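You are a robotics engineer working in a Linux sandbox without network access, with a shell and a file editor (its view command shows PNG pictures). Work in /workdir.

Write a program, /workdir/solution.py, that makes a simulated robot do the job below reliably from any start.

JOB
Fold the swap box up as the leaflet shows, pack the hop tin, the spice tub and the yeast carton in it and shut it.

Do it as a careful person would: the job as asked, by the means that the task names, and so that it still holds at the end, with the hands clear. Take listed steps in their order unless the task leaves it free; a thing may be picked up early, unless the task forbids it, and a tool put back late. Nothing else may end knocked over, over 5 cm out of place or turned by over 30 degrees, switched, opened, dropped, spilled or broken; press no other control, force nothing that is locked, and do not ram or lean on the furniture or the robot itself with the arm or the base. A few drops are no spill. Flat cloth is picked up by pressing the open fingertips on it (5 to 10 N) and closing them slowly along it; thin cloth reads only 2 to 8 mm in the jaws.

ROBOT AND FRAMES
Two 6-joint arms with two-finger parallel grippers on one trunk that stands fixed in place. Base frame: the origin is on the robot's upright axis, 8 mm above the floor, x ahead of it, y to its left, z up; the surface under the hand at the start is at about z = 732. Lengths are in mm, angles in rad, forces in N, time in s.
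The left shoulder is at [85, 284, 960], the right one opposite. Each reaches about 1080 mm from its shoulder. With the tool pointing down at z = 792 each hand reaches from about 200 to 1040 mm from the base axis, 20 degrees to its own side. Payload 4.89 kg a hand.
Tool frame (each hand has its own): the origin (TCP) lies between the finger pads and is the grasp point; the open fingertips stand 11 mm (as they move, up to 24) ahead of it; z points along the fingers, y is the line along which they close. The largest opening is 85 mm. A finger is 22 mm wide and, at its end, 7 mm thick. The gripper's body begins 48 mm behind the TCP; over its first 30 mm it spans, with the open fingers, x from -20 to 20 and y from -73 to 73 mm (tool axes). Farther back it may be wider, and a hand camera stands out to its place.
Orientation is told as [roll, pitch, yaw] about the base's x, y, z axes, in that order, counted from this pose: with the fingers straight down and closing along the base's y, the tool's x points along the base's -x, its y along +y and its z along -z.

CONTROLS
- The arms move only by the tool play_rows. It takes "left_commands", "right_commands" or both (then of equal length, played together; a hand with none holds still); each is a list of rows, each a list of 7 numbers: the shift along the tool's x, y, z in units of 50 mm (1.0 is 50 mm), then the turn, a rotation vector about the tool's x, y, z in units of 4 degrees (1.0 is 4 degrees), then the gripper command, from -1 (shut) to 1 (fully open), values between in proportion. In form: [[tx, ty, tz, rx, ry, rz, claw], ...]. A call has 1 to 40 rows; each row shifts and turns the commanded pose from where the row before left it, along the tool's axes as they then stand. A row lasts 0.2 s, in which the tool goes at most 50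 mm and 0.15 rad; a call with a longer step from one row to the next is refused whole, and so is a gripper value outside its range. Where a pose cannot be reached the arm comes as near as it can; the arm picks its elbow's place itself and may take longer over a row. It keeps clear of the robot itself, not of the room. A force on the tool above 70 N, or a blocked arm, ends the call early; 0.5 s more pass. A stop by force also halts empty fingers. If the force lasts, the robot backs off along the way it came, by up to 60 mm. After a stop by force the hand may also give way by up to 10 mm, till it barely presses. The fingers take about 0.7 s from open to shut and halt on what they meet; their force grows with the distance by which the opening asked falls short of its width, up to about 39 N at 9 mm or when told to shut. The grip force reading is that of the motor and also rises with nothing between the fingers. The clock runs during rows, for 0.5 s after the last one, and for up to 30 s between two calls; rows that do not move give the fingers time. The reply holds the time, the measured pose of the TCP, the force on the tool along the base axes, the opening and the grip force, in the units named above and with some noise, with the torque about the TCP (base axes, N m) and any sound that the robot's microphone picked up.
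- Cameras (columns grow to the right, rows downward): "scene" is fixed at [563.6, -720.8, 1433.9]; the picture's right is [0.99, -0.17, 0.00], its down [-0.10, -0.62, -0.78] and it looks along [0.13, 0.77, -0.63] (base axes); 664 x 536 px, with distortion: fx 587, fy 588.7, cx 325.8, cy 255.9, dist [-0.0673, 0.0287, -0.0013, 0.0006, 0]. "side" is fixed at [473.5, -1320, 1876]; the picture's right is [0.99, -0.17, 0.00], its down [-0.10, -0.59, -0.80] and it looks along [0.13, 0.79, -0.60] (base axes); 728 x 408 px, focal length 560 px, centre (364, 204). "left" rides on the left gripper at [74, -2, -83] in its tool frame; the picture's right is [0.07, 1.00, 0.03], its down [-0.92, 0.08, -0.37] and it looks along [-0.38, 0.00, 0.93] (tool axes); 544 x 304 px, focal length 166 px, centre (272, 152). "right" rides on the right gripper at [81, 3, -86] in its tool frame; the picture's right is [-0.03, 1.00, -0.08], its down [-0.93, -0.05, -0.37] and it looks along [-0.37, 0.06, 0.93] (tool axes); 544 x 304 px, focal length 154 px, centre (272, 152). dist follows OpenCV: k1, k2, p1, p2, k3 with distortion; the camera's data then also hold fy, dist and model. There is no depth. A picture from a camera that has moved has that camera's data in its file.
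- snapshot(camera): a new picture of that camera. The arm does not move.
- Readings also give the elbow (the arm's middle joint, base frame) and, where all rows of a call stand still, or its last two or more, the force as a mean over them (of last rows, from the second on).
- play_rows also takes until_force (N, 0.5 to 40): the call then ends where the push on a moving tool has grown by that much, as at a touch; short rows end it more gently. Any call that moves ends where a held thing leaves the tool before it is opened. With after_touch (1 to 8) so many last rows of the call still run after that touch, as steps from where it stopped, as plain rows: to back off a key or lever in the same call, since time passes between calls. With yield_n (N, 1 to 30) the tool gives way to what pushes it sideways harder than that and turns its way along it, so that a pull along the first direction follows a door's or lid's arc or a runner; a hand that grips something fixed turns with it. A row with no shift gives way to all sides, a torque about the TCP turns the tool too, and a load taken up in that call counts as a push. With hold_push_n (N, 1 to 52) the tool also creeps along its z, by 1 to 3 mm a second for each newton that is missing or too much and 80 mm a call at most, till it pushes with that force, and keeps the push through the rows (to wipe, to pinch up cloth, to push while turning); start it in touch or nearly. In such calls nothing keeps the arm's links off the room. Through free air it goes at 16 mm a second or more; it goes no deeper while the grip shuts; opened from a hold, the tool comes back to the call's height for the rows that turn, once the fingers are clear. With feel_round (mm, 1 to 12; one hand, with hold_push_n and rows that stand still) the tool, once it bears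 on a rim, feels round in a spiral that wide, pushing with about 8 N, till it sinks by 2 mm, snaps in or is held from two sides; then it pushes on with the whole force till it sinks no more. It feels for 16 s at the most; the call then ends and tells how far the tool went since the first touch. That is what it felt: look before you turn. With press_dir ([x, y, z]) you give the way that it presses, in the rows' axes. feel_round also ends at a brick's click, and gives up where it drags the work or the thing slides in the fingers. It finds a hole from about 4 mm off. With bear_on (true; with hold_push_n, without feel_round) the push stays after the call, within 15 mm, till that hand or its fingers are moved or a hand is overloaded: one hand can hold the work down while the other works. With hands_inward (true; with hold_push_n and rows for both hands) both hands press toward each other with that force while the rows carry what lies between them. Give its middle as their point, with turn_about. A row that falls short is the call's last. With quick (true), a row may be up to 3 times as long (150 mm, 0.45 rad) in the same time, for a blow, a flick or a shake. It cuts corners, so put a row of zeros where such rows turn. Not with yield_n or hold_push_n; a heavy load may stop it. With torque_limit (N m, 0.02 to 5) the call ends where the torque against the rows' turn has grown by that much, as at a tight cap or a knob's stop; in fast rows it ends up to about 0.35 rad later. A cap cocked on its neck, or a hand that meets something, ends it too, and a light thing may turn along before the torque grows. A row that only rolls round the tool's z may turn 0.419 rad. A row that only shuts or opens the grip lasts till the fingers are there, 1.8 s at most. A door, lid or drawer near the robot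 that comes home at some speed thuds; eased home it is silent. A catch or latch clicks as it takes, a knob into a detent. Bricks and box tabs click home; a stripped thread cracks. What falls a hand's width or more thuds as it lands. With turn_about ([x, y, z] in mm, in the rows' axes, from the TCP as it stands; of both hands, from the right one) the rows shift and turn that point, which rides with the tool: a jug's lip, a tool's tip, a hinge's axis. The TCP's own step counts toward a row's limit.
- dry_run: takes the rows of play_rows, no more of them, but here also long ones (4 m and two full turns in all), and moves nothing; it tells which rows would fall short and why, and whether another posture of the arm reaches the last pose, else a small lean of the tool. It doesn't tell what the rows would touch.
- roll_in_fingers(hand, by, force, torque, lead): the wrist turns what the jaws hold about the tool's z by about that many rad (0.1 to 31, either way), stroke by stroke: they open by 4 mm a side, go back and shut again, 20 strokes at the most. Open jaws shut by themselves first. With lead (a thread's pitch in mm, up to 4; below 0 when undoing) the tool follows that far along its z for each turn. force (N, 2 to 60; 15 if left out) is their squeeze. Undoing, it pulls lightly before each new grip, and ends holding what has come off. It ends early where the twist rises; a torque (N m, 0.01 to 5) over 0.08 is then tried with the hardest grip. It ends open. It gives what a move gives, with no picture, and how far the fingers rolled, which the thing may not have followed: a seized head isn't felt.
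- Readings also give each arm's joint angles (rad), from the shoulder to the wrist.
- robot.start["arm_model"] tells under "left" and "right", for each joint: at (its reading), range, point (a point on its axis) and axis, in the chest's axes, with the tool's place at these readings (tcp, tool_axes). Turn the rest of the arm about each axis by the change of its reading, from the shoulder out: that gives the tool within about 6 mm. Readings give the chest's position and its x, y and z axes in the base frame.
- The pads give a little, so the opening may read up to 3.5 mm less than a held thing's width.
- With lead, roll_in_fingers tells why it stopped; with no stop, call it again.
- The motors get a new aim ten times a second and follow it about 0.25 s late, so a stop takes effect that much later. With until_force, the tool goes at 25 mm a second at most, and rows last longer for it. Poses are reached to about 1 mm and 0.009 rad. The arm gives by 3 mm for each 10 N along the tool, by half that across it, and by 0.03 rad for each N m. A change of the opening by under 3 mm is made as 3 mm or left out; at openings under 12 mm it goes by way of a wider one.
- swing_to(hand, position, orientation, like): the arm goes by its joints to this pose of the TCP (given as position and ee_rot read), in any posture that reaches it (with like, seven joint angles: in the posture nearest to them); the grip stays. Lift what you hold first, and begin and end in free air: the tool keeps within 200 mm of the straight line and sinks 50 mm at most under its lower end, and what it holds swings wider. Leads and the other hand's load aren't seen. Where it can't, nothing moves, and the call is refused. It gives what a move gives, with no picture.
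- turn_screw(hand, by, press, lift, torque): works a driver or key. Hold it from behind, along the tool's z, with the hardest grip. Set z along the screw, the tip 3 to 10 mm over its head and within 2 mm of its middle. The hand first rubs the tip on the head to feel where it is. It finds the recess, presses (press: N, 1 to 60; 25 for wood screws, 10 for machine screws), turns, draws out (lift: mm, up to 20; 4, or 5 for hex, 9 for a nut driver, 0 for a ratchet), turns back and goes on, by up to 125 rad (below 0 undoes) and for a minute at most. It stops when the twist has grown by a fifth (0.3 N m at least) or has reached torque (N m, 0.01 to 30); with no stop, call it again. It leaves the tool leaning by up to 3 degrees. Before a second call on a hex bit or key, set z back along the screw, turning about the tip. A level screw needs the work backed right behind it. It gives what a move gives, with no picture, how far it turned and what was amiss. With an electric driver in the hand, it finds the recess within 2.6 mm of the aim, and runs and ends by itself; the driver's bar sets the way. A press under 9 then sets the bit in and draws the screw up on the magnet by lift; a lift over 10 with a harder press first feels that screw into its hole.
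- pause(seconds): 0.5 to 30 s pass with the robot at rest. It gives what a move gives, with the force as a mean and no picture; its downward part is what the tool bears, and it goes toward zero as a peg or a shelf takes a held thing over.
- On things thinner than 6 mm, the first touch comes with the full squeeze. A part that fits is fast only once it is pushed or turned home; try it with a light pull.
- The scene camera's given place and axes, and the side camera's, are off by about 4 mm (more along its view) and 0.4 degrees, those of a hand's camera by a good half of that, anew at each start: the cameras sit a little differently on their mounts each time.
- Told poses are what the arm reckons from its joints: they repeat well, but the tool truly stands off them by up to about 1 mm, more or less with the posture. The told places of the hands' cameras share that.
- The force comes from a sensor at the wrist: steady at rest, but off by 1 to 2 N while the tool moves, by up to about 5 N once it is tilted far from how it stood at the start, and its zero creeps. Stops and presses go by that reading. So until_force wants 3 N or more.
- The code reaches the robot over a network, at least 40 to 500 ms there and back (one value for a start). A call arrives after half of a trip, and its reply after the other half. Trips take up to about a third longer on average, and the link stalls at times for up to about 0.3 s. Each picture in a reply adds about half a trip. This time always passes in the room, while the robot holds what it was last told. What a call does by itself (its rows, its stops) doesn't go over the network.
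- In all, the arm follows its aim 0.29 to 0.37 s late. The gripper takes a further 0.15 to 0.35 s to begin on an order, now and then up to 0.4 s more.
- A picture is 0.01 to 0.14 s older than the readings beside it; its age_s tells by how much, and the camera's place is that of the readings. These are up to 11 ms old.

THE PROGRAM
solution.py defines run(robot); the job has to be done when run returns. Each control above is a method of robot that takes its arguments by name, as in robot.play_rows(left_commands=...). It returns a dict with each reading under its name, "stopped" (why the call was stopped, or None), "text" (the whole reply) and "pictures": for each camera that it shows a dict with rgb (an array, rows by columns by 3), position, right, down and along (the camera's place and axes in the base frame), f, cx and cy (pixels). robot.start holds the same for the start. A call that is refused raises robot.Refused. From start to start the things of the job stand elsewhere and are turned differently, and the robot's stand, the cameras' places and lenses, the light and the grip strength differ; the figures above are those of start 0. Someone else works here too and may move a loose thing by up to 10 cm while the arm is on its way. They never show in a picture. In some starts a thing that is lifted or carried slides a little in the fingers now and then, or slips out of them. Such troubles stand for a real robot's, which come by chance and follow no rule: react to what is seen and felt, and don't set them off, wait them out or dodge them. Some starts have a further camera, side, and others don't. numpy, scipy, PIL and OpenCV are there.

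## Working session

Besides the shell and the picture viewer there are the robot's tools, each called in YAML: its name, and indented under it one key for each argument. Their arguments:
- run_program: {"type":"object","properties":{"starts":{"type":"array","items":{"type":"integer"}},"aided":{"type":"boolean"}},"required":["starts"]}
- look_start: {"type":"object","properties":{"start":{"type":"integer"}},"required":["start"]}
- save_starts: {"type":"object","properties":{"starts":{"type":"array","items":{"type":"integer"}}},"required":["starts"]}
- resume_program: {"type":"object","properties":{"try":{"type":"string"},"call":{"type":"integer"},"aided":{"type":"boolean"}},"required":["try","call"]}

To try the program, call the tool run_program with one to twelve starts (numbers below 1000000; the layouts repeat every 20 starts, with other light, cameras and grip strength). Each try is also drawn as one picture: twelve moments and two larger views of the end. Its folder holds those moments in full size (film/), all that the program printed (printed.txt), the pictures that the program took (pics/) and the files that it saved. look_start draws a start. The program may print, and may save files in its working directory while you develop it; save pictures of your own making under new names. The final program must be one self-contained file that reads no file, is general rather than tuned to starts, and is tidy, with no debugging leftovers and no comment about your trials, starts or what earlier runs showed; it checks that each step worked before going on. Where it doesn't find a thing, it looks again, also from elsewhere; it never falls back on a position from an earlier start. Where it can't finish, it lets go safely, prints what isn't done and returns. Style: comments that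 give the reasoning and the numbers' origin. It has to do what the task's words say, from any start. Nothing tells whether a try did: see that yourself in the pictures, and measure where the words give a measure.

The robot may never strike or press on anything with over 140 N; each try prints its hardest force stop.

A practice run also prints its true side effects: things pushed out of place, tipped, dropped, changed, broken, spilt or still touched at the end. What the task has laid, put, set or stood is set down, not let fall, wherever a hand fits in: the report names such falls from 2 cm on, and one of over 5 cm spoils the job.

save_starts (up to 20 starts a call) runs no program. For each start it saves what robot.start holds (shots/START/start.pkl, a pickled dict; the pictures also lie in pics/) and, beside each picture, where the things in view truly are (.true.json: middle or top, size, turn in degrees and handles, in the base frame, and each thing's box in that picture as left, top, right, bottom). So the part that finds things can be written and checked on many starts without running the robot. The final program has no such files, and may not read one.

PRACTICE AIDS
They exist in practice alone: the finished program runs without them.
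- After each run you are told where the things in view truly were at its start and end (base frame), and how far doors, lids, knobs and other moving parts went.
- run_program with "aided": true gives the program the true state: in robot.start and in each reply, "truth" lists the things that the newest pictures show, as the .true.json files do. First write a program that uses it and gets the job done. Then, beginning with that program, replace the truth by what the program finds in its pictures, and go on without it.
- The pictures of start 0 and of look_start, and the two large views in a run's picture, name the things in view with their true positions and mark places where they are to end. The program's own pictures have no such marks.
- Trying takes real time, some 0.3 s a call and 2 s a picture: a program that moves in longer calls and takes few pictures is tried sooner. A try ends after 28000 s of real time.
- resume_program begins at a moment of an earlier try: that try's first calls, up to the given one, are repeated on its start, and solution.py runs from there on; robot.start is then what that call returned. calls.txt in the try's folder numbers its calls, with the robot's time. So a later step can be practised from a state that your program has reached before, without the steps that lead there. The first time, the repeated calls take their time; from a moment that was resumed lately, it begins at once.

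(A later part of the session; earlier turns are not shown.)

run_program:
  starts: [62,63,68,70,71,72,73,74,75,76,77,78]
  aided: true

```text
start 62: the program ran to its end; ended at 507 s after 185 calls; force stops 0; side effects: none; picture: runs/049_start62/film.png
truly, at the start (base frame, mm): swap box middle [561.0, -7.0, 738.0], turned -27.0 degrees; hop tin middle [473.0, 452.0, 747.0], turned 119.0 degrees; swap box inside top [562.0, -5.0, 739.0], turned -27.0 degrees; spice tub middle [681.0, -217.0, 747.0], turned 115.0 degrees; yeast carton middle [425.0, 267.0, 747.0], turned -53.0 degrees; swap box left lid wing middle [568.0, 231.0, 738.0], turned to 0.0 degrees (shut 90.0, open 0.0); swap box right front ear middle [613.0, -154.0, 738.0], turned to -0.0 degrees (shut 90.0, open 0.0); swap box right side middle [662.0, -58.0, 738.0], turned to -0.0 degrees (shut 90.0, open 0.0); swap box left back ear middle [510.0, 141.0, 738.0], turned to 0.0 degrees (shut 90.0, open 0.0); swap box lid flap middle [703.0, 269.0, 738.0], turned to 0.0 degrees (shut 90.0, open 0.0); swap box lid middle [658.0, 181.0, 738.0], turned to 0.0 degrees (shut 90.0, open 0.0); swap box front wall middle [512.0, -103.0, 738.0], turned to -0.0 degrees (shut 90.0, open 0.0); swap box wall top middle [498.0, -129.0, 738.0], turned to -0.0 degrees (shut 90.0, open 0.0); swap box inner wall middle [485.0, -156.0, 738.0], turned to -0.0 degrees (shut 90.0, open 0.0); swap box back wall middle [611.0, 90.0, 738.0], turned to -0.0 degrees (shut 90.0, open 0.0); swap box right back ear middle [711.0, 37.0, 738.0], turned to 0.0 degrees (shut 90.0, open 0.0)
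truly, at the end (base frame, mm): swap box middle [601.0, -116.0, 738.0], turned -2.0 degrees; hop tin middle [473.0, 452.0, 747.0], turned 119.0 degrees; swap box inside top [601.0, -114.0, 740.0], turned -2.0 degrees; spice tub middle [774.0, -349.0, 747.0], turned 115.0 degrees; yeast carton middle [425.0, 267.0, 747.0], turned -53.0 degrees; swap box left front ear middle [540.0, -193.0, 766.0], turned to 89.1 degrees (shut 90.0, open 0.0); swap box right front ear middle [655.0, -199.0, 764.0], turned to 85.8 degrees (shut 90.0, open 0.0); swap box front wall middle [597.0, -224.0, 738.0], turned to 0.0 degrees (shut 90.0, open 0.0); swap box wall top middle [596.0, -254.0, 738.0], turned to 0.1 degrees (shut 90.0, open 0.0); swap box lid middle [609.0, 95.0, 738.0], turned to -0.0 degrees (shut 90.0, open 0.0); swap box inner wall middle [595.0, -284.0, 738.0], turned to -0.0 degrees (shut 90.0, open 0.0); swap box lid flap middle [612.0, 193.0, 738.0], turned to 0.0 degrees (shut 90.0, open 0.0); swap box left side middle [513.0, -113.0, 765.0], turned to 87.0 degrees (shut 90.0, open 0.0); swap box left lid wing middle [507.0, 102.0, 738.0], turned to 0.1 degrees (shut 90.0, open 0.0); swap box right lid wing middle [711.0, 95.0, 738.0], turned to 0.1 degrees (shut 90.0, open 0.0); swap box right side middle [687.0, -119.0, 765.0], turned to 91.1 degrees (shut 90.0, open 0.0)
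truly, parts that move: swap box left lid wing turns from 90 (shut) to 0 (open) degrees: 0 at the start, 0 to 0.1 on the way, 0.1 at the end; swap box right front ear turns from 90 (shut) to 0 (open) degrees: -0 at the start, -51 to 144.2 on the way, 85.8 at the end; swap box right side turns from 90 (shut) to 0 (open) degrees: -0 at the start, -0 to 152.6 on the way, 91.1 at the end; swap box left back ear turns from 90 (shut) to 0 (open) degrees: 0 at the start, -49.8 to 0 on the way, -25 at the end; swap box lid flap turns from 90 (shut) to 0 (open) degrees: 0 at the start, 0 to 0 on the way, 0 at the end; swap box lid turns from 90 (shut) to 0 (open) degrees: 0 at the start, 0 to 0 on the way, -0 at the end; swap box front wall turns from 90 (shut) to 0 (open) degrees: -0 at the start, -0 to -0 on the way, 0 at the end; swap box wall top turns from 90 (shut) to 0 (open) degrees: -0 at the start, -0 to 0.1 on the way, 0.1 at the end

start 63: the program ran to its end; ended at 730 s after 284 calls; force stops 0; side effects: none; picture: runs/049_start63/film.png
truly, at the start (base frame, mm): swap box middle [568.0, 27.0, 751.0], turned -160.0 degrees; hop tin middle [487.0, 363.0, 760.0], turned 44.0 degrees; swap box inside top [568.0, 25.0, 753.0], turned -160.0 degrees; spice tub middle [503.0, -379.0, 760.0], turned 165.0 degrees; yeast carton middle [632.0, 408.0, 760.0], turned -14.0 degrees; marmalade jar middle [679.0, 524.0, 804.0], turned -156.0 degrees; disc case middle [917.0, 465.0, 812.0], turned -127.0 degrees; swap box lid middle [641.0, -171.0, 751.0], turned to 0.0 degrees (shut 90.0, open 0.0); swap box right lid wing middle [546.0, -210.0, 751.0], turned to 0.0 degrees (shut 90.0, open 0.0); swap box back wall middle [605.0, -75.0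, 751.0], turned to -0.0 degrees (shut 90.0, open 0.0); swap box lid flap middle [675.0, -263.0, 751.0], turned to 0.0 degrees (shut 90.0, open 0.0); swap box right back ear middle [499.0, -113.0, 751.0], turned to 0.0 degrees (shut 90.0, open 0.0); swap box left lid wing middle [738.0, -139.0, 751.0], turned to 0.0 degrees (shut 90.0, open 0.0); swap box left front ear middle [637.0, 167.0, 751.0], turned to -0.0 degrees (shut 90.0, open 0.0); swap box left back ear middle [711.0, -35.0, 751.0], turned to 0.0 degrees (shut 90.0, open 0.0); swap box inner wall middle [510.0, 184.0, 751.0], turned to -0.0 degrees (shut 90.0, open 0.0)
truly, at the end (base frame, mm): swap box middle [560.0, 58.0, 751.0], turned 172.0 degrees; hop tin middle [600.0, 63.0, 763.0], turned 36.0 degrees; swap box inside top [560.0, 57.0, 753.0], turned 172.0 degrees; yeast carton middle [556.0, 12.0, 763.0], turned 173.0 degrees; swap box wall top middle [571.0, 136.0, 804.0], turned to 93.7 degrees (shut 90.0, open 0.0); swap box front wall middle [571.0, 139.0, 778.0], turned to 89.5 degrees (shut 90.0, open 0.0); swap box back wall middle [549.0, -24.0, 778.0], turned to 87.8 degrees (shut 90.0, open 0.0); swap box inner wall middle [570.0, 132.0, 778.0], turned to 85.6 degrees (shut 90.0, open 0.0); swap box lid flap middle [570.0, 128.0, 776.0], turned to 85.1 degrees (shut 90.0, open 0.0); swap box right front ear middle [514.0, 144.0, 778.0], turned to 89.6 degrees (shut 90.0, open 0.0); swap box left front ear middle [628.0, 128.0, 778.0], turned to 89.6 degrees (shut 90.0, open 0.0); swap box left back ear middle [607.0, -27.0, 778.0], turned to 89.5 degrees (shut 90.0, open 0.0); swap box right back ear middle [493.0, -12.0, 778.0], turned to 89.5 degrees (shut 90.0, open 0.0); swap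 box lid middle [560.0, 51.0, 801.0], turned to 94.7 degrees (shut 90.0, open 0.0); swap box left lid wing middle [639.0, 43.0, 780.0], turned to 95.4 degrees (shut 90.0, open 0.0); swap box right lid wing middle [480.0, 65.0, 780.0], turned to 94.9 degrees (shut 90.0, open 0.0)
truly, parts that move: swap box lid turns from 90 (shut) to 0 (open) degrees: 0 at the start, 0 to 94.7 on the way, 94.7 at the end; swap box right lid wing turns from 90 (shut) to 0 (open) degrees: 0 at the start, 0 to 160.8 on the way, 94.9 at the end; swap box back wall turns from 90 (shut) to 0 (open) degrees: -0 at the start, -0.1 to 90.5 on the way, 87.8 at the end; swap box lid flap turns from 90 (shut) to 0 (open) degrees: 0 at the start, 0 to 100.6 on the way, 85.1 at the end; swap box right back ear turns from 90 (shut) to 0 (open) degrees: 0 at the start, -57.9 to 147.8 on the way, 89.5 at the end; swap box left lid wing turns from 90 (shut) to 0 (open) degrees: 0 at the start, 0 to 161.7 on the way, 95.4 at the end; swap box left front ear turns from 90 (shut) to 0 (open) degrees: -0 at the start, -45.8 to 144.8 on the way, 89.6 at the end; swap box left back ear turns from 90 (shut) to 0 (open) degrees: 0 at the start, -45.8 to 146.4 on the way, 89.5 at the end

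start 68: the program ran to its end; ended at 469 s after 185 calls; force stops 0; side effects: none; picture: runs/049_start68/film.png
truly, at the start (base frame, mm): swap box middle [550.0, 97.0, 746.0], turned 160.0 degrees; hop tin middle [654.0, 445.0, 756.0], turned -150.0 degrees; swap box inside top [549.0, 95.0, 747.0], turned 160.0 degrees; spice tub middle [498.0, -459.0, 755.0], turned 137.0 degrees; yeast carton middle [630.0, 365.0, 755.0], turned -114.0 degrees; swap box left lid wing middle [572.0, -140.0, 746.0], turned to 0.0 degrees (shut 90.0, open 0.0); swap box left back ear middle [619.0, -43.0, 746.0], turned to 0.0 degrees (shut 90.0, open 0.0); swap box lid middle [477.0, -102.0, 746.0], turned to 0.0 degrees (shut 90.0, open 0.0); swap box back wall middle [513.0, -5.0, 746.0], turned to -0.0 degrees (shut 90.0, open 0.0); swap box lid flap middle [443.0, -194.0, 746.0], turned to 0.0 degrees (shut 90.0, open 0.0); swap box left side middle [656.0, 58.0, 746.0], turned to -0.0 degrees (shut 90.0, open 0.0); swap box right lid wing middle [380.0, -70.0, 746.0], turned to 0.0 degrees (shut 90.0, open 0.0); winter ale bottle middle [818.0, 504.0, 860.0], turned 159.0 degrees; swap box right back ear middle [407.0, 35.0, 746.0], turned to 0.0 degrees (shut 90.0, open 0.0); swap box right side middle [444.0, 136.0, 746.0], turned to -0.0 degrees (shut 90.0, open 0.0); swap box left front ear middle [693.0, 159.0, 746.0], turned to -0.0 degrees (shut 90.0, open 0.0)
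truly, at the end (base frame, mm): swap box middle [611.0, 51.0, 746.0], turned 179.0 degrees; hop tin middle [654.0, 445.0, 756.0], turned -150.0 degrees; swap box inside top [611.0, 49.0, 747.0], turned 179.0 degrees; spice tub middle [498.0, -459.0, 755.0], turned 137.0 degrees; yeast carton middle [630.0, 365.0, 755.0], turned -114.0 degrees; swap box right front ear middle [552.0, 129.0, 775.0], turned to 90.5 degrees (shut 90.0, open 0.0); swap box left front ear middle [668.0, 131.0, 772.0], turned to 85.1 degrees (shut 90.0, open 0.0); swap box front wall middle [612.0, 159.0, 746.0], turned to -0.0 degrees (shut 90.0, open 0.0); swap box wall top middle [612.0, 189.0, 746.0], turned to 0.1 degrees (shut 90.0, open 0.0); swap box lid middle [609.0, -160.0, 746.0], turned to -0.0 degrees (shut 90.0, open 0.0); swap box inner wall middle [612.0, 218.0, 746.0], turned to -0.0 degrees (shut 90.0, open 0.0); swap box lid flap middle [608.0, -259.0, 746.0], turned to 0.0 degrees (shut 90.0, open 0.0); swap box right side middle [522.0, 52.0, 772.0], turned to 85.6 degrees (shut 90.0, open 0.0); swap box right lid wing middle [506.0, -163.0, 746.0], turned to 0.1 degrees (shut 90.0, open 0.0); swap box left side middle [697.0, 50.0, 773.0], turned to 90.9 degrees (shut 90.0, open 0.0); swap box left lid wing middle [711.0, -165.0, 746.0], turned to 0.1 degrees (shut 90.0, open 0.0)
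truly, parts that move: swap box left lid wing turns from 90 (shut) to 0 (open) degrees: 0 at the start, 0 to 0.1 on the way, 0.1 at the end; swap box left back ear turns from 90 (shut) to 0 (open) degrees: 0 at the start, -51.6 to 0 on the way, -25.5 at the end; swap box lid turns from 90 (shut) to 0 (open) degrees: 0 at the start, 0 to 0 on the way, -0 at the end; swap box back wall turns from 90 (shut) to 0 (open) degrees: -0 at the start, -0 to -0 on the way, 0 at the end; swap box lid flap turns from 90 (shut) to 0 (open) degrees: 0 at the start, 0 to 0 on the way, 0 at the end; swap box left side turns from 90 (shut) to 0 (open) degrees: -0 at the start, -0 to 152.8 on the way, 90.9 at the end; swap box right lid wing turns from 90 (shut) to 0 (open) degrees: 0 at the start, 0 to 0.1 on the way, 0.1 at the end; swap box right back ear turns from 90 (shut) to 0 (open) degrees: 0 at the start, -65.8 to 0 on the way, -36 at the end

start 70: the program ran to its end; ended at 714 s after 321 calls; force stops 0; side effects: none; picture: runs/049_start70/film.png
truly, at the start (base frame, mm): swap box middle [617.0, -134.0, 739.0], turned 20.0 degrees; hop tin middle [547.0, -568.0, 748.0], turned -177.0 degrees; swap box inside top [616.0, -133.0, 740.0], turned 20.0 degrees; spice tub middle [817.0, 6.0, 748.0], turned 47.0 degrees; yeast carton middle [624.0, 315.0, 747.0], turned 138.0 degrees; swap box right lid wing middle [638.0, 103.0, 739.0], turned to 0.0 degrees (shut 90.0, open 0.0); swap box inner wall middle [675.0, -291.0, 739.0], turned to -0.0 degrees (shut 90.0, open 0.0); swap box wall top middle [665.0, -264.0, 739.0], turned to -0.0 degrees (shut 90.0, open 0.0); swap box left front ear middle [548.0, -274.0, 739.0], turned to -0.0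 degrees (shut 90.0, open 0.0); empty beer bottle middle [956.0, 224.0, 852.0], turned 172.0 degrees; swap box lid flap middle [509.0, 156.0, 739.0], turned to 0.0 degrees (shut 90.0, open 0.0); swap box front wall middle [654.0, -236.0, 739.0], turned to -0.0 degrees (shut 90.0, open 0.0); swap box lid middle [543.0, 64.0, 739.0], turned to 0.0 degrees (shut 90.0, open 0.0); swap box right back ear middle [685.0, 6.0, 739.0], turned to 0.0 degrees (shut 90.0, open 0.0); swap box right front ear middle [760.0, -196.0, 739.0], turned to -0.0 degrees (shut 90.0, open 0.0); screen cleaner middle [433.0, -697.0, 807.0], turned -54.0 degrees
truly, at the end (base frame, mm): swap box middle [575.0, -152.0, 739.0], turned -2.0 degrees; hop tin middle [615.0, -162.0, 751.0], turned 76.0 degrees; swap box inside top [575.0, -150.0, 740.0], turned -2.0 degrees; spice tub middle [534.0, -159.0, 751.0], turned 45.0 degrees; yeast carton middle [580.0, -108.0, 750.0], turned 178.0 degrees; swap box wall top middle [571.0, -230.0, 791.0], turned to 94.6 degrees (shut 90.0, open 0.0); swap box front wall middle [571.0, -234.0, 765.0], turned to 89.5 degrees (shut 90.0, open 0.0); swap box inner wall middle [572.0, -227.0, 765.0], turned to 84.6 degrees (shut 90.0, open 0.0); swap box back wall middle [578.0, -69.0, 765.0], turned to 87.8 degrees (shut 90.0, open 0.0); swap box lid flap middle [572.0, -222.0, 763.0], turned to 85.0 degrees (shut 90.0, open 0.0); swap box right front ear middle [629.0, -233.0, 765.0], turned to 89.6 degrees (shut 90.0, open 0.0); swap box left front ear middle [514.0, -228.0, 765.0], turned to 89.6 degrees (shut 90.0, open 0.0); swap box left back ear middle [521.0, -71.0, 765.0], turned to 89.5 degrees (shut 90.0, open 0.0); swap box right back ear middle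 [635.0, -76.0, 765.0], turned to 89.5 degrees (shut 90.0, open 0.0); swap box lid middle [575.0, -145.0, 788.0], turned to 94.7 degrees (shut 90.0, open 0.0); swap box right lid wing middle [655.0, -151.0, 768.0], turned to 95.3 degrees (shut 90.0, open 0.0)
truly, parts that move: swap box right lid wing turns from 90 (shut) to 0 (open) degrees: 0 at the start, 0 to 162.1 on the way, 95.3 at the end; swap box inner wall turns from 90 (shut) to 0 (open) degrees: -0 at the start, -0 to 111 on the way, 84.6 at the end; swap box wall top turns from 90 (shut) to 0 (open) degrees: -0 at the start, -0 to 98 on the way, 94.6 at the end; swap box left front ear turns from 90 (shut) to 0 (open) degrees: -0 at the start, -53.5 to 144.9 on the way, 89.6 at the end; swap box lid flap turns from 90 (shut) to 0 (open) degrees: 0 at the start, 0 to 100.5 on the way, 85 at the end; swap box front wall turns from 90 (shut) to 0 (open) degrees: -0 at the start, -0 to 90.5 on the way, 89.5 at the end; swap box lid turns from 90 (shut) to 0 (open) degrees: 0 at the start, 0 to 94.7 on the way, 94.7 at the end; swap box right back ear turns from 90 (shut) to 0 (open) degrees: 0 at the start, -45.1 to 144.8 on the way, 89.5 at the end

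start 71: the program ran to its end; ended at 780 s after 291 calls; force stops 0; side effects: none; picture: runs/049_start71/film.png
truly, at the start (base frame, mm): swap box middle [492.0, -45.0, 743.0], turned -27.0 degrees; hop tin middle [490.0, 403.0, 752.0], turned 154.0 degrees; swap box inside top [493.0, -43.0, 744.0], turned -27.0 degrees; spice tub middle [647.0, 404.0, 752.0], turned -117.0 degrees; yeast carton middle [528.0, -300.0, 752.0], turned 151.0 degrees; swap box right side middle [593.0, -96.0, 743.0], turned to -0.0 degrees (shut 90.0, open 0.0); swap box right front ear middle [545.0, -192.0, 743.0], turned to -0.0 degrees (shut 90.0, open 0.0); swap box right back ear middle [642.0, 0.0, 743.0], turned to 0.0 degrees (shut 90.0, open 0.0); swap box lid flap middle [632.0, 231.0, 743.0], turned to 0.0 degrees (shut 90.0, open 0.0); winter ale bottle middle [723.0, 606.0, 857.0], turned -133.0 degrees; swap box front wall middle [444.0, -142.0, 743.0], turned to -0.0 degrees (shut 90.0, open 0.0); swap box back wall middle [541.0, 52.0, 743.0], turned to -0.0 degrees (shut 90.0, open 0.0); swap box wall top middle [430.0, -168.0, 743.0], turned to -0.0 degrees (shut 90.0, open 0.0); swap box inner wall middle [417.0, -195.0, 743.0], turned to 0.0 degrees (shut 90.0, open 0.0); swap box right lid wing middle [681.0, 100.0, 743.0], turned to 0.0 degrees (shut 90.0, open 0.0); swap box lid middle [588.0, 144.0, 743.0], turned to 0.0 degrees (shut 90.0, open 0.0)
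truly, at the end (base frame, mm): swap box middle [561.0, -13.0, 743.0], turned -14.0 degrees; hop tin middle [598.0, -31.0, 755.0], turned 140.0 degrees; swap box inside top [562.0, -11.0, 744.0], turned -14.0 degrees; spice tub middle [519.0, -12.0, 755.0], turned -131.0 degrees; yeast carton middle [570.0, 31.0, 755.0], turned 167.0 degrees; swap box wall top middle [543.0, -89.0, 795.0], turned to 94.6 degrees (shut 90.0, open 0.0); swap box front wall middle [542.0, -92.0, 769.0], turned to 89.5 degrees (shut 90.0, open 0.0); swap box back wall middle [581.0, 68.0, 769.0], turned to 87.8 degrees (shut 90.0, open 0.0); swap box inner wall middle [544.0, -85.0, 769.0], turned to 84.6 degrees (shut 90.0, open 0.0); swap box lid flap middle [545.0, -81.0, 767.0], turned to 85.0 degrees (shut 90.0, open 0.0); swap box right front ear middle [598.0, -102.0, 769.0], turned to 89.6 degrees (shut 90.0, open 0.0); swap box left front ear middle [487.0, -75.0, 769.0], turned to 89.6 degrees (shut 90.0, open 0.0); swap box right back ear middle [635.0, 50.0, 769.0], turned to 89.5 degrees (shut 90.0, open 0.0); swap box left back ear middle [524.0, 77.0, 769.0], turned to 89.5 degrees (shut 90.0, open 0.0); swap box lid middle [563.0, -6.0, 792.0], turned to 94.7 degrees (shut 90.0, open 0.0); swap box right lid wing middle [641.0, -27.0, 772.0], turned to 94.0 degrees (shut 90.0, open 0.0)
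truly, parts that move: swap box right side turns from 90 (shut) to 0 (open) degrees: -0 at the start, -0 to 148.2 on the way, 89.9 at the end; swap box right front ear turns from 90 (shut) to 0 (open) degrees: -0 at the start, -33.4 to 148.4 on the way, 89.6 at the end; swap box right back ear turns from 90 (shut) to 0 (open) degrees: 0 at the start, -33.3 to 148.1 on the way, 89.5 at the end; swap box lid flap turns from 90 (shut) to 0 (open) degrees: 0 at the start, 0 to 98.9 on the way, 85 at the end; swap box front wall turns from 90 (shut) to 0 (open) degrees: -0 at the start, -0 to 90.6 on the way, 89.5 at the end; swap box back wall turns from 90 (shut) to 0 (open) degrees: -0 at the start, -0.1 to 90.5 on the way, 87.8 at the end; swap box wall top turns from 90 (shut) to 0 (open) degrees: -0 at the start, -0 to 97.6 on the way, 94.6 at the end; swap box inner wall turns from 90 (shut) to 0 (open) degrees: 0 at the start, 0 to 110.8 on the way, 84.6 at the end

start 72: the program ran to its end; ended at 799 s after 330 calls; force stops 0; side effects: none; picture: runs/049_start72/film.png
truly, at the start (base frame, mm): swap box middle [578.0, 233.0, 750.0], turned -175.0 degrees; hop tin middle [808.0, -82.0, 759.0], turned -108.0 degrees; swap box inside top [578.0, 232.0, 751.0], turned -175.0 degrees; spice tub middle [370.0, 530.0, 760.0], turned 89.0 degrees; yeast carton middle [421.0, 438.0, 758.0], turned 106.0 degrees; swap box lid middle [597.0, 23.0, 750.0], turned to 0.0 degrees (shut 90.0, open 0.0); swap box lid flap middle [607.0, -75.0, 750.0], turned to 0.0 degrees (shut 90.0, open 0.0); swap box left lid wing middle [700.0, 29.0, 750.0], turned to 0.0 degrees (shut 90.0, open 0.0); swap box right lid wing middle [496.0, 10.0, 750.0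], turned to 0.0 degrees (shut 90.0, open 0.0); swap box back wall middle [588.0, 126.0, 750.0], turned to -0.0 degrees (shut 90.0, open 0.0); swap box left back ear middle [700.0, 137.0, 750.0], turned to 0.0 degrees (shut 90.0, open 0.0); swap box right back ear middle [475.0, 116.0, 750.0], turned to 0.0 degrees (shut 90.0, open 0.0); winter ale bottle middle [355.0, 733.0, 864.0], turned 67.0 degrees; swap box inner wall middle [562.0, 400.0, 750.0], turned to -0.0 degrees (shut 90.0, open 0.0); swap box left side middle [690.0, 244.0, 750.0], turned to -0.0 degrees (shut 90.0, open 0.0); swap box wall top middle [565.0, 371.0, 750.0], turned to -0.0 degrees (shut 90.0, open 0.0)
truly, at the end (base frame, mm): swap box middle [624.0, 125.0, 750.0], turned -168.0 degrees; hop tin middle [660.0, 144.0, 762.0], turned -95.0 degrees; swap box inside top [624.0, 123.0, 751.0], turned -168.0 degrees; spice tub middle [580.0, 125.0, 763.0], turned 116.0 degrees; yeast carton middle [632.0, 80.0, 761.0], turned -168.0 degrees; swap box wall top middle [607.0, 201.0, 802.0], turned to 94.0 degrees (shut 90.0, open 0.0); swap box front wall middle [607.0, 204.0, 776.0], turned to 89.5 degrees (shut 90.0, open 0.0); swap box back wall middle [642.0, 44.0, 776.0], turned to 87.8 degrees (shut 90.0, open 0.0); swap box inner wall middle [608.0, 198.0, 776.0], turned to 85.2 degrees (shut 90.0, open 0.0); swap box lid flap middle [609.0, 193.0, 774.0], turned to 85.1 degrees (shut 90.0, open 0.0); swap box right front ear middle [552.0, 189.0, 776.0], turned to 89.6 degrees (shut 90.0, open 0.0); swap box left front ear middle [663.0, 213.0, 776.0], turned to 89.6 degrees (shut 90.0, open 0.0); swap box right back ear middle [585.0, 36.0, 776.0], turned to 89.5 degrees (shut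 90.0, open 0.0); swap box left back ear middle [697.0, 60.0, 776.0], turned to 89.5 degrees (shut 90.0, open 0.0); swap box lid middle [625.0, 118.0, 799.0], turned to 94.7 degrees (shut 90.0, open 0.0); swap box right lid wing middle [547.0, 103.0, 779.0], turned to 94.9 degrees (shut 90.0, open 0.0)
truly, parts that move: swap box lid turns from 90 (shut) to 0 (open) degrees: 0 at the start, 0 to 94.7 on the way, 94.7 at the end; swap box lid flap turns from 90 (shut) to 0 (open) degrees: 0 at the start, 0 to 100.5 on the way, 85.1 at the end; swap box left lid wing turns from 90 (shut) to 0 (open) degrees: 0 at the start, 0 to 158.5 on the way, 93.6 at the end; swap box right lid wing turns from 90 (shut) to 0 (open) degrees: 0 at the start, 0 to 160.9 on the way, 94.9 at the end; swap box back wall turns from 90 (shut) to 0 (open) degrees: -0 at the start, -0.1 to 90.5 on the way, 87.8 at the end; swap box left back ear turns from 90 (shut) to 0 (open) degrees: 0 at the start, -39.5 to 145.6 on the way, 89.5 at the end; swap box right back ear turns from 90 (shut) to 0 (open) degrees: 0 at the start, -54.7 to 149.3 on the way, 89.5 at the end; swap box inner wall turns from 90 (shut) to 0 (open) degrees: -0 at the start, -1.3 to 109.6 on the way, 85.2 at the end

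start 73: the program ran to its end; ended at 650 s after 289 calls; force stops 0; side effects: none; picture: runs/049_start73/film.png
truly, at the start (base frame, mm): swap box middle [591.0, 248.0, 739.0], turned -172.0 degrees; hop tin middle [370.0, 385.0, 748.0], turned 153.0 degrees; swap box inside top [591.0, 246.0, 741.0], turned -172.0 degrees; spice tub middle [658.0, -179.0, 749.0], turned -128.0 degrees; yeast carton middle [311.0, 591.0, 747.0], turned 19.0 degrees; swap box right lid wing middle [518.0, 22.0, 739.0], turned to 0.0 degrees (shut 90.0, open 0.0); swap box lid middle [619.0, 39.0, 739.0], turned to 0.0 degrees (shut 90.0, open 0.0); swap box lid flap middle [633.0, -59.0, 739.0], turned to 0.0 degrees (shut 90.0, open 0.0); swap box right back ear middle [493.0, 126.0, 739.0], turned to 0.0 degrees (shut 90.0, open 0.0); swap box inner wall middle [568.0, 414.0, 739.0], turned to -0.0 degrees (shut 90.0, open 0.0); swap box back wall middle [605.0, 141.0, 739.0], turned to -0.0 degrees (shut 90.0, open 0.0); swap box wall top middle [572.0, 385.0, 739.0], turned to -0.0 degrees (shut 90.0, open 0.0); swap box left lid wing middle [721.0, 49.0, 739.0], turned to 0.0 degrees (shut 90.0, open 0.0); winter ale bottle middle [636.0, 732.0, 854.0], turned 104.0 degrees; swap box right front ear middle [464.0, 339.0, 739.0], turned to -0.0 degrees (shut 90.0, open 0.0); swap box front wall middle [576.0, 355.0, 739.0], turned to -0.0 degrees (shut 90.0, open 0.0)
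truly, at the end (base frame, mm): swap box middle [556.0, 220.0, 739.0], turned -168.0 degrees; hop tin middle [590.0, 236.0, 751.0], turned 164.0 degrees; swap box inside top [557.0, 218.0, 741.0], turned -168.0 degrees; spice tub middle [513.0, 221.0, 752.0], turned -115.0 degrees; yeast carton middle [562.0, 177.0, 750.0], turned 11.0 degrees; swap box wall top middle [541.0, 297.0, 792.0], turned to 94.2 degrees (shut 90.0, open 0.0); swap box front wall middle [540.0, 300.0, 766.0], turned to 89.5 degrees (shut 90.0, open 0.0); swap box back wall middle [573.0, 139.0, 766.0], turned to 87.8 degrees (shut 90.0, open 0.0); swap box inner wall middle [541.0, 293.0, 765.0], turned to 85.0 degrees (shut 90.0, open 0.0); swap box lid flap middle [542.0, 289.0, 763.0], turned to 85.1 degrees (shut 90.0, open 0.0); swap box right front ear middle [485.0, 285.0, 766.0], turned to 89.6 degrees (shut 90.0, open 0.0); swap box left front ear middle [597.0, 308.0, 766.0], turned to 89.6 degrees (shut 90.0, open 0.0); swap box right back ear middle [516.0, 132.0, 766.0], turned to 89.5 degrees (shut 90.0, open 0.0); swap box left back ear middle [628.0, 155.0, 766.0], turned to 89.5 degrees (shut 90.0, open 0.0); swap box lid middle [558.0, 213.0, 789.0], turned to 94.7 degrees (shut 90.0, open 0.0); swap box right lid wing middle [479.0, 200.0, 768.0], turned to 94.6 degrees (shut 90.0, open 0.0)
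truly, parts that move: swap box right lid wing turns from 90 (shut) to 0 (open) degrees: 0 at the start, 0 to 160.7 on the way, 94.6 at the end; swap box lid turns from 90 (shut) to 0 (open) degrees: 0 at the start, 0 to 94.7 on the way, 94.7 at the end; swap box lid flap turns from 90 (shut) to 0 (open) degrees: 0 at the start, 0 to 102.5 on the way, 85.1 at the end; swap box right back ear turns from 90 (shut) to 0 (open) degrees: 0 at the start, -58.6 to 146.4 on the way, 89.5 at the end; swap box inner wall turns from 90 (shut) to 0 (open) degrees: -0 at the start, -1.4 to 111.7 on the way, 85 at the end; swap box back wall turns from 90 (shut) to 0 (open) degrees: -0 at the start, -0.1 to 90.5 on the way, 87.8 at the end; swap box wall top turns from 90 (shut) to 0 (open) degrees: -0 at the start, -0 to 98 on the way, 94.2 at the end; swap box left lid wing turns from 90 (shut) to 0 (open) degrees: 0 at the start, 0 to 159.1 on the way, 93.8 at the end

start 74: the program ran to its end; ended at 731 s after 307 calls; force stops 0; side effects: none; picture: runs/049_start74/film.png
truly, at the start (base frame, mm): swap box middle [807.0, 32.0, 750.0], turned 161.0 degrees; hop tin middle [686.0, -365.0, 759.0], turned -156.0 degrees; swap box inside top [806.0, 30.0, 751.0], turned 161.0 degrees; spice tub middle [725.0, 265.0, 759.0], turned 43.0 degrees; yeast carton middle [884.0, 394.0, 759.0], turned 170.0 degrees; swap box lid flap middle [705.0, -261.0, 750.0], turned to 0.0 degrees (shut 90.0, open 0.0); swap box lid middle [738.0, -168.0, 750.0], turned to 0.0 degrees (shut 90.0, open 0.0); swap box left lid wing middle [833.0, -204.0, 750.0], turned to 0.0 degrees (shut 90.0, open 0.0); swap box right lid wing middle [640.0, -137.0, 750.0],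 turned to 0.0 degrees (shut 90.0, open 0.0); swap box back wall middle [771.0, -70.0, 750.0], turned to -0.0 degrees (shut 90.0, open 0.0); bag of trail mix middle [607.0, -576.0, 843.0], turned -37.0 degrees; swap box left back ear middle [878.0, -107.0, 750.0], turned to 0.0 degrees (shut 90.0, open 0.0); swap box right back ear middle [665.0, -33.0, 750.0], turned to 0.0 degrees (shut 90.0, open 0.0); swap box right front ear middle [735.0, 170.0, 750.0], turned to -0.0 degrees (shut 90.0, open 0.0); swap box inner wall middle [862.0, 190.0, 750.0], turned to -0.0 degrees (shut 90.0, open 0.0); swap box wall top middle [852.0, 162.0, 750.0], turned to -0.0 degrees (shut 90.0, open 0.0)
truly, at the end (base frame, mm): swap box middle [664.0, 2.0, 750.0], turned 154.0 degrees; swap box inside top [663.0, 0.0, 751.0], turned 154.0 degrees; spice tub middle [630.0, 28.0, 762.0], turned 16.0 degrees; yeast carton middle [642.0, -36.0, 762.0], turned 154.0 degrees; swap box wall top middle [698.0, 72.0, 802.0], turned to 94.8 degrees (shut 90.0, open 0.0); swap box front wall middle [700.0, 75.0, 776.0], turned to 89.5 degrees (shut 90.0, open 0.0); swap box back wall middle [627.0, -73.0, 776.0], turned to 87.8 degrees (shut 90.0, open 0.0); swap box inner wall middle [697.0, 69.0, 776.0], turned to 84.4 degrees (shut 90.0, open 0.0); swap box lid flap middle [695.0, 65.0, 774.0], turned to 85.0 degrees (shut 90.0, open 0.0); swap box left front ear middle [750.0, 47.0, 776.0], turned to 89.6 degrees (shut 90.0, open 0.0); swap box right front ear middle [647.0, 97.0, 776.0], turned to 89.6 degrees (shut 90.0, open 0.0); swap box left back ear middle [680.0, -94.0, 776.0], turned to 89.5 degrees (shut 90.0, open 0.0); swap box right back ear middle [578.0, -43.0, 776.0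], turned to 89.5 degrees (shut 90.0, open 0.0); swap box lid middle [661.0, -5.0, 799.0], turned to 94.7 degrees (shut 90.0, open 0.0); swap box left lid wing middle [734.0, -38.0, 779.0], turned to 94.6 degrees (shut 90.0, open 0.0); swap box right lid wing middle [590.0, 33.0, 779.0], turned to 95.0 degrees (shut 90.0, open 0.0)
truly, parts that move: swap box lid flap turns from 90 (shut) to 0 (open) degrees: 0 at the start, 0 to 99.1 on the way, 85 at the end; swap box lid turns from 90 (shut) to 0 (open) degrees: 0 at the start, 0 to 94.7 on the way, 94.7 at the end; swap box left lid wing turns from 90 (shut) to 0 (open) degrees: 0 at the start, 0 to 160.9 on the way, 94.6 at the end; swap box right lid wing turns from 90 (shut) to 0 (open) degrees: 0 at the start, 0 to 161.5 on the way, 95 at the end; swap box back wall turns from 90 (shut) to 0 (open) degrees: -0 at the start, -0.1 to 90.5 on the way, 87.8 at the end; swap box left back ear turns from 90 (shut) to 0 (open) degrees: 0 at the start, -53.2 to 145.8 on the way, 89.5 at the end; swap box right back ear turns from 90 (shut) to 0 (open) degrees: 0 at the start, -56.1 to 146.9 on the way, 89.5 at the end; swap box right front ear turns from 90 (shut) to 0 (open) degrees: -0 at the start, -56.1 to 147.7 on the way, 89.6 at the end

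start 75: the program ran to its end; ended at 665 s after 292 calls; force stops 0; side effects: none; picture: runs/049_start75/film.png
truly, at the start (base frame, mm): swap box middle [708.0, -20.0, 735.0], turned 154.0 degrees; hop tin middle [655.0, 341.0, 745.0], turned 135.0 degrees; swap box inside top [708.0, -22.0, 736.0], turned 154.0 degrees; spice tub middle [502.0, -425.0, 745.0], turned 45.0 degrees; yeast carton middle [801.0, 363.0, 743.0], turned 92.0 degrees; swap box right front ear middle [654.0, 126.0, 735.0], turned to -0.0 degrees (shut 90.0, open 0.0); swap box lid middle [616.0, -210.0, 735.0], turned to 0.0 degrees (shut 90.0, open 0.0); swap box back wall middle [661.0, -117.0, 735.0], turned to -0.0 degrees (shut 90.0, open 0.0); swap box inner wall middle [782.0, 131.0, 735.0], turned to -0.0 degrees (shut 90.0, open 0.0); swap box right lid wing middle [522.0, -168.0, 735.0], turned to 0.0 degrees (shut 90.0, open 0.0); swap box left lid wing middle [707.0, -258.0, 735.0], turned to 0.0 degrees (shut 90.0, open 0.0); swap box lid flap middle [573.0, -299.0, 735.0], turned to 0.0 degrees (shut 90.0, open 0.0); swap box right back ear middle [560.0, -67.0, 735.0], turned to 0.0 degrees (shut 90.0, open 0.0); swap box wall top middle [769.0, 104.0, 735.0], turned to -0.0 degrees (shut 90.0, open 0.0); swap box left back ear middle [763.0, -166.0, 735.0], turned to 0.0 degrees (shut 90.0, open 0.0); swap box front wall middle [756.0, 77.0, 735.0], turned to -0.0 degrees (shut 90.0, open 0.0)
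truly, at the end (base frame, mm): swap box middle [678.0, 45.0, 735.0], turned 170.0 degrees; hop tin middle [718.0, 50.0, 748.0], turned 125.0 degrees; swap box inside top [678.0, 44.0, 736.0], turned 170.0 degrees; spice tub middle [641.0, 62.0, 748.0], turned 35.0 degrees; swap box wall top middle [691.0, 123.0, 788.0], turned to 94.8 degrees (shut 90.0, open 0.0); swap box front wall middle [692.0, 126.0, 762.0], turned to 89.5 degrees (shut 90.0, open 0.0); swap box back wall middle [665.0, -36.0, 762.0], turned to 87.8 degrees (shut 90.0, open 0.0); swap box inner wall middle [691.0, 119.0, 761.0], turned to 84.4 degrees (shut 90.0, open 0.0); swap box lid flap middle [690.0, 115.0, 759.0], turned to 85.0 degrees (shut 90.0, open 0.0); swap box right front ear middle [635.0, 132.0, 762.0], turned to 89.6 degrees (shut 90.0, open 0.0); swap box left front ear middle [748.0, 113.0, 761.0], turned to 89.6 degrees (shut 90.0, open 0.0); swap box right back ear middle [609.0, -22.0, 762.0], turned to 89.5 degrees (shut 90.0, open 0.0); swap box left back ear middle [722.0, -42.0, 761.0], turned to 89.5 degrees (shut 90.0, open 0.0); swap box lid middle [677.0, 38.0, 785.0], turned to 94.7 degrees (shut 90.0, open 0.0); swap box right lid wing middle [598.0, 54.0, 764.0], turned to 94.5 degrees (shut 90.0, open 0.0); swap box left lid wing middle [757.0, 27.0, 764.0], turned to 92.8 degrees (shut 90.0, open 0.0)
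truly, parts that move: swap box right front ear turns from 90 (shut) to 0 (open) degrees: -0 at the start, -54.7 to 149.1 on the way, 89.6 at the end; swap box lid turns from 90 (shut) to 0 (open) degrees: 0 at the start, 0 to 94.7 on the way, 94.7 at the end; swap box back wall turns from 90 (shut) to 0 (open) degrees: -0 at the start, -0.1 to 90.5 on the way, 87.8 at the end; swap box inner wall turns from 90 (shut) to 0 (open) degrees: -0 at the start, -0.1 to 110.9 on the way, 84.4 at the end; swap box right lid wing turns from 90 (shut) to 0 (open) degrees: 0 at the start, 0 to 160.7 on the way, 94.5 at the end; swap box left lid wing turns from 90 (shut) to 0 (open) degrees: 0 at the start, 0 to 157.9 on the way, 92.8 at the end; swap box lid flap turns from 90 (shut) to 0 (open) degrees: 0 at the start, 0 to 98.9 on the way, 85 at the end; swap box right back ear turns from 90 (shut) to 0 (open) degrees: 0 at the start, -54.7 to 146.7 on the way, 89.5 at the end

start 76: the program ran to its end; ended at 662 s after 303 calls; force stops 0; side effects: none; picture: runs/049_start76/film.png
truly, at the start (base frame, mm): swap box middle [537.0, 129.0, 744.0], turned -120.0 degrees; hop tin middle [398.0, 395.0, 753.0], turned 167.0 degrees; swap box inside top [539.0, 128.0, 745.0], turned -120.0 degrees; spice tub middle [598.0, 482.0, 753.0], turned 92.0 degrees; yeast carton middle [493.0, -191.0, 753.0], turned -32.0 degrees; swap box right lid wing middle [670.0, -69.0, 744.0], turned to 0.0 degrees (shut 90.0, open 0.0); swap box right back ear middle [573.0, -23.0, 744.0], turned to 0.0 degrees (shut 90.0, open 0.0); swap box lid middle [719.0, 21.0, 744.0], turned to 0.0 degrees (shut 90.0, open 0.0); swap box back wall middle [631.0, 74.0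, 744.0], turned to -0.0 degrees (shut 90.0, open 0.0); swap box lid flap middle [804.0, -28.0, 744.0], turned to 0.0 degrees (shut 90.0, open 0.0); swap box right side middle [480.0, 31.0, 744.0], turned to -0.0 degrees (shut 90.0, open 0.0); swap box left lid wing middle [774.0, 108.0, 744.0], turned to 0.0 degrees (shut 90.0, open 0.0); swap box left back ear middle [687.0, 171.0, 744.0], turned to 0.0 degrees (shut 90.0, open 0.0); swap box left front ear middle [502.0, 280.0, 744.0], turned to -0.0 degrees (shut 90.0, open 0.0); leaflet middle [955.0, 11.0, 875.0], turned -78.0 degrees; swap box right front ear middle [387.0, 86.0, 744.0], turned to -0.0 degrees (shut 90.0, open 0.0)
truly, at the end (base frame, mm): swap box middle [599.0, 178.0, 744.0], turned -170.0 degrees; hop tin middle [636.0, 194.0, 756.0], turned 178.0 degrees; swap box inside top [599.0, 176.0, 745.0], turned -170.0 degrees; spice tub middle [556.0, 179.0, 756.0], turned 102.0 degrees; yeast carton middle [608.0, 132.0, 756.0], turned 10.0 degrees; swap box wall top middle [585.0, 255.0, 796.0], turned to 94.7 degrees (shut 90.0, open 0.0); swap box front wall middle [584.0, 258.0, 770.0], turned to 89.5 degrees (shut 90.0, open 0.0); swap box back wall middle [614.0, 96.0, 770.0], turned to 87.8 degrees (shut 90.0, open 0.0); swap box inner wall middle [586.0, 251.0, 770.0], turned to 84.6 degrees (shut 90.0, open 0.0); swap box lid flap middle [586.0, 247.0, 768.0], turned to 85.0 degrees (shut 90.0, open 0.0); swap box right front ear middle [529.0, 244.0, 770.0], turned to 89.6 degrees (shut 90.0, open 0.0); swap box left back ear middle [670.0, 111.0, 770.0], turned to 89.5 degrees (shut 90.0, open 0.0); swap box right back ear middle [557.0, 90.0, 770.0], turned to 89.5 degrees (shut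 90.0, open 0.0); swap box lid middle [600.0, 171.0, 793.0], turned to 94.7 degrees (shut 90.0, open 0.0); swap box left lid wing middle [679.0, 188.0, 773.0], turned to 94.7 degrees (shut 90.0, open 0.0); swap box right lid wing middle [521.0, 159.0, 773.0], turned to 94.7 degrees (shut 90.0, open 0.0)
truly, parts that move: swap box right lid wing turns from 90 (shut) to 0 (open) degrees: 0 at the start, 0 to 161 on the way, 94.7 at the end; swap box right back ear turns from 90 (shut) to 0 (open) degrees: 0 at the start, -52.2 to 147 on the way, 89.5 at the end; swap box lid turns from 90 (shut) to 0 (open) degrees: 0 at the start, 0 to 94.7 on the way, 94.7 at the end; swap box back wall turns from 90 (shut) to 0 (open) degrees: -0 at the start, -0.1 to 90.5 on the way, 87.8 at the end; swap box lid flap turns from 90 (shut) to 0 (open) degrees: 0 at the start, 0 to 101.3 on the way, 85 at the end; swap box right side turns from 90 (shut) to 0 (open) degrees: -0 at the start, -0 to 152.9 on the way, 89.9 at the end; swap box left lid wing turns from 90 (shut) to 0 (open) degrees: 0 at the start, 0 to 161.2 on the way, 94.7 at the end; swap box left back ear turns from 90 (shut) to 0 (open) degrees: 0 at the start, -40.6 to 144.5 on the way, 89.5 at the end

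start 77: the program ran to its end; ended at 425 s after 174 calls; force stops 0; side effects: none; picture: runs/049_start77/film.png
truly, at the start (base frame, mm): swap box middle [470.0, 146.0, 743.0], turned -164.0 degrees; hop tin middle [484.0, -231.0, 753.0], turned -18.0 degrees; swap box inside top [471.0, 145.0, 744.0], turned -164.0 degrees; spice tub middle [440.0, 473.0, 753.0], turned 88.0 degrees; yeast carton middle [324.0, 395.0, 751.0], turned -31.0 degrees; swap box back wall middle [500.0, 42.0, 743.0], turned to -0.0 degrees (shut 90.0, open 0.0); swap box lid middle [527.0, -57.0, 743.0], turned to 0.0 degrees (shut 90.0, open 0.0); swap box left lid wing middle [627.0, -33.0, 743.0], turned to 0.0 degrees (shut 90.0, open 0.0); swap box left back ear middle [608.0, 73.0, 743.0], turned to 0.0 degrees (shut 90.0, open 0.0); swap box lid flap middle [554.0, -152.0, 743.0], turned to 0.0 degrees (shut 90.0, open 0.0); swap box right lid wing middle [430.0, -88.0, 743.0], turned to 0.0 degrees (shut 90.0, open 0.0); swap box left side middle [579.0, 177.0, 743.0], turned to -0.0 degrees (shut 90.0, open 0.0); swap box right back ear middle [391.0, 12.0, 743.0], turned to 0.0 degrees (shut 90.0, open 0.0); swap box right side middle [361.0, 116.0, 743.0], turned to -0.0 degrees (shut 90.0, open 0.0); swap box inner wall middle [425.0, 308.0, 743.0], turned to -0.0 degrees (shut 90.0, open 0.0); swap box front wall middle [441.0, 251.0, 743.0], turned to -0.0 degrees (shut 90.0, open 0.0)
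truly, at the end (base frame, mm): swap box middle [557.0, 197.0, 743.0], turned -178.0 degrees; hop tin middle [484.0, -231.0, 753.0], turned -18.0 degrees; swap box inside top [558.0, 195.0, 744.0], turned -178.0 degrees; spice tub middle [440.0, 473.0, 753.0], turned 88.0 degrees; yeast carton middle [324.0, 395.0, 751.0], turned -31.0 degrees; swap box right front ear middle [496.0, 273.0, 771.0], turned to 89.4 degrees (shut 90.0, open 0.0); swap box left front ear middle [612.0, 279.0, 768.0], turned to 85.5 degrees (shut 90.0, open 0.0); swap box front wall middle [554.0, 305.0, 743.0], turned to -0.0 degrees (shut 90.0, open 0.0); swap box wall top middle [554.0, 335.0, 743.0], turned to 0.1 degrees (shut 90.0, open 0.0); swap box lid middle [563.0, -14.0, 743.0], turned to -0.0 degrees (shut 90.0, open 0.0); swap box inner wall middle [553.0, 364.0, 743.0], turned to -0.0 degrees (shut 90.0, open 0.0); swap box lid flap middle [566.0, -113.0, 743.0], turned to 0.0 degrees (shut 90.0, open 0.0); swap box right side middle [469.0, 194.0, 769.0], turned to 85.8 degrees (shut 90.0, open 0.0); swap box right lid wing middle [461.0, -21.0, 743.0], turned to 0.1 degrees (shut 90.0, open 0.0); swap box left lid wing middle [666.0, -15.0, 743.0], turned to 0.1 degrees (shut 90.0, open 0.0); swap box left side middle [643.0, 199.0, 769.0], turned to 91.9 degrees (shut 90.0, open 0.0)
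truly, parts that move: swap box back wall turns from 90 (shut) to 0 (open) degrees: -0 at the start, -0 to -0 on the way, 0 at the end; swap box lid turns from 90 (shut) to 0 (open) degrees: 0 at the start, 0 to 0 on the way, -0 at the end; swap box left lid wing turns from 90 (shut) to 0 (open) degrees: 0 at the start, 0 to 0.1 on the way, 0.1 at the end; swap box left back ear turns from 90 (shut) to 0 (open) degrees: 0 at the start, -58.4 to 0 on the way, -30.3 at the end; swap box lid flap turns from 90 (shut) to 0 (open) degrees: 0 at the start, 0 to 0.1 on the way, 0 at the end; swap box right lid wing turns from 90 (shut) to 0 (open) degrees: 0 at the start, 0 to 0.1 on the way, 0.1 at the end; swap box left side turns from 90 (shut) to 0 (open) degrees: -0 at the start, -0 to 154.7 on the way, 91.9 at the end; swap box right back ear turns from 90 (shut) to 0 (open) degrees: 0 at the start, -55.2 to 0 on the way, -28.4 at the end

start 78: the program ran to its end; ended at 676 s after 307 calls; force stops 0; side effects: none; picture: runs/049_start78/film.png
truly, at the start (base frame, mm): swap box middle [572.0, 1.0, 739.0], turned -28.0 degrees; hop tin middle [764.0, 314.0, 748.0], turned -52.0 degrees; swap box inside top [573.0, 2.0, 740.0], turned -28.0 degrees; spice tub middle [608.0, 481.0, 748.0], turned 0.0 degrees; yeast carton middle [399.0, -281.0, 747.0], turned -127.0 degrees; swap box left lid wing middle [582.0, 238.0, 739.0], turned to 0.0 degrees (shut 90.0, open 0.0); swap box front wall middle [522.0, -95.0, 739.0], turned to -0.0 degrees (shut 90.0, open 0.0); swap box wall top middle [508.0, -122.0, 739.0], turned to -0.0 degrees (shut 90.0, open 0.0); swap box inner wall middle [494.0, -148.0, 739.0], turned to -0.0 degrees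 (shut 90.0, open 0.0); swap box right front ear middle [622.0, -147.0, 739.0], turned to -0.0 degrees (shut 90.0, open 0.0); swap box right side middle [672.0, -52.0, 739.0], turned to -0.0 degrees (shut 90.0, open 0.0); swap box lid flap middle [717.0, 274.0, 739.0], turned to 0.0 degrees (shut 90.0, open 0.0); swap box left front ear middle [422.0, -42.0, 739.0], turned to -0.0 degrees (shut 90.0, open 0.0); swap box left back ear middle [523.0, 148.0, 739.0], turned to 0.0 degrees (shut 90.0, open 0.0); swap box lid middle [671.0, 187.0, 739.0], turned to 0.0 degrees (shut 90.0, open 0.0); swap box left side middle [472.0, 53.0, 739.0], turned to -0.0 degrees (shut 90.0, open 0.0)
truly, at the end (base frame, mm): swap box middle [545.0, 9.0, 739.0], turned -13.0 degrees; hop tin middle [583.0, -9.0, 751.0], turned -69.0 degrees; swap box inside top [545.0, 10.0, 740.0], turned -13.0 degrees; spice tub middle [505.0, 7.0, 751.0], turned -24.0 degrees; yeast carton middle [556.0, 54.0, 750.0], turned 167.0 degrees; swap box wall top middle [527.0, -68.0, 792.0], turned to 94.0 degrees (shut 90.0, open 0.0); swap box front wall middle [526.0, -71.0, 765.0], turned to 89.5 degrees (shut 90.0, open 0.0); swap box back wall middle [563.0, 89.0, 765.0], turned to 87.8 degrees (shut 90.0, open 0.0); swap box inner wall middle [528.0, -64.0, 765.0], turned to 85.3 degrees (shut 90.0, open 0.0); swap box lid flap middle [529.0, -60.0, 763.0], turned to 85.0 degrees (shut 90.0, open 0.0); swap box right front ear middle [583.0, -81.0, 765.0], turned to 89.6 degrees (shut 90.0, open 0.0); swap box right back ear middle [618.0, 72.0, 765.0], turned to 89.5 degrees (shut 90.0, open 0.0); swap box left front ear middle [471.0, -55.0, 765.0], turned to 89.6 degrees (shut 90.0, open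 0.0); swap box left back ear middle [506.0, 98.0, 765.0], turned to 89.5 degrees (shut 90.0, open 0.0); swap box lid middle [546.0, 16.0, 788.0], turned to 94.7 degrees (shut 90.0, open 0.0); swap box right lid wing middle [624.0, -5.0, 768.0], turned to 94.2 degrees (shut 90.0, open 0.0)
truly, parts that move: swap box left lid wing turns from 90 (shut) to 0 (open) degrees: 0 at the start, 0 to 160.9 on the way, 94.9 at the end; swap box front wall turns from 90 (shut) to 0 (open) degrees: -0 at the start, -0 to 90.8 on the way, 89.5 at the end; swap box wall top turns from 90 (shut) to 0 (open) degrees: -0 at the start, -0 to 97.5 on the way, 94 at the end; swap box inner wall turns from 90 (shut) to 0 (open) degrees: -0 at the start, -0 to 111 on the way, 85.3 at the end; swap box right front ear turns from 90 (shut) to 0 (open) degrees: -0 at the start, -42.2 to 144.3 on the way, 89.6 at the end; swap box right side turns from 90 (shut) to 0 (open) degrees: -0 at the start, -0 to 150.3 on the way, 89.7 at the end; swap box lid flap turns from 90 (shut) to 0 (open) degrees: 0 at the start, 0 to 97.7 on the way, 85 at the end; swap box left front ear turns from 90 (shut) to 0 (open) degrees: -0 at the start, -57.8 to 148.3 on the way, 89.6 at the end
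```

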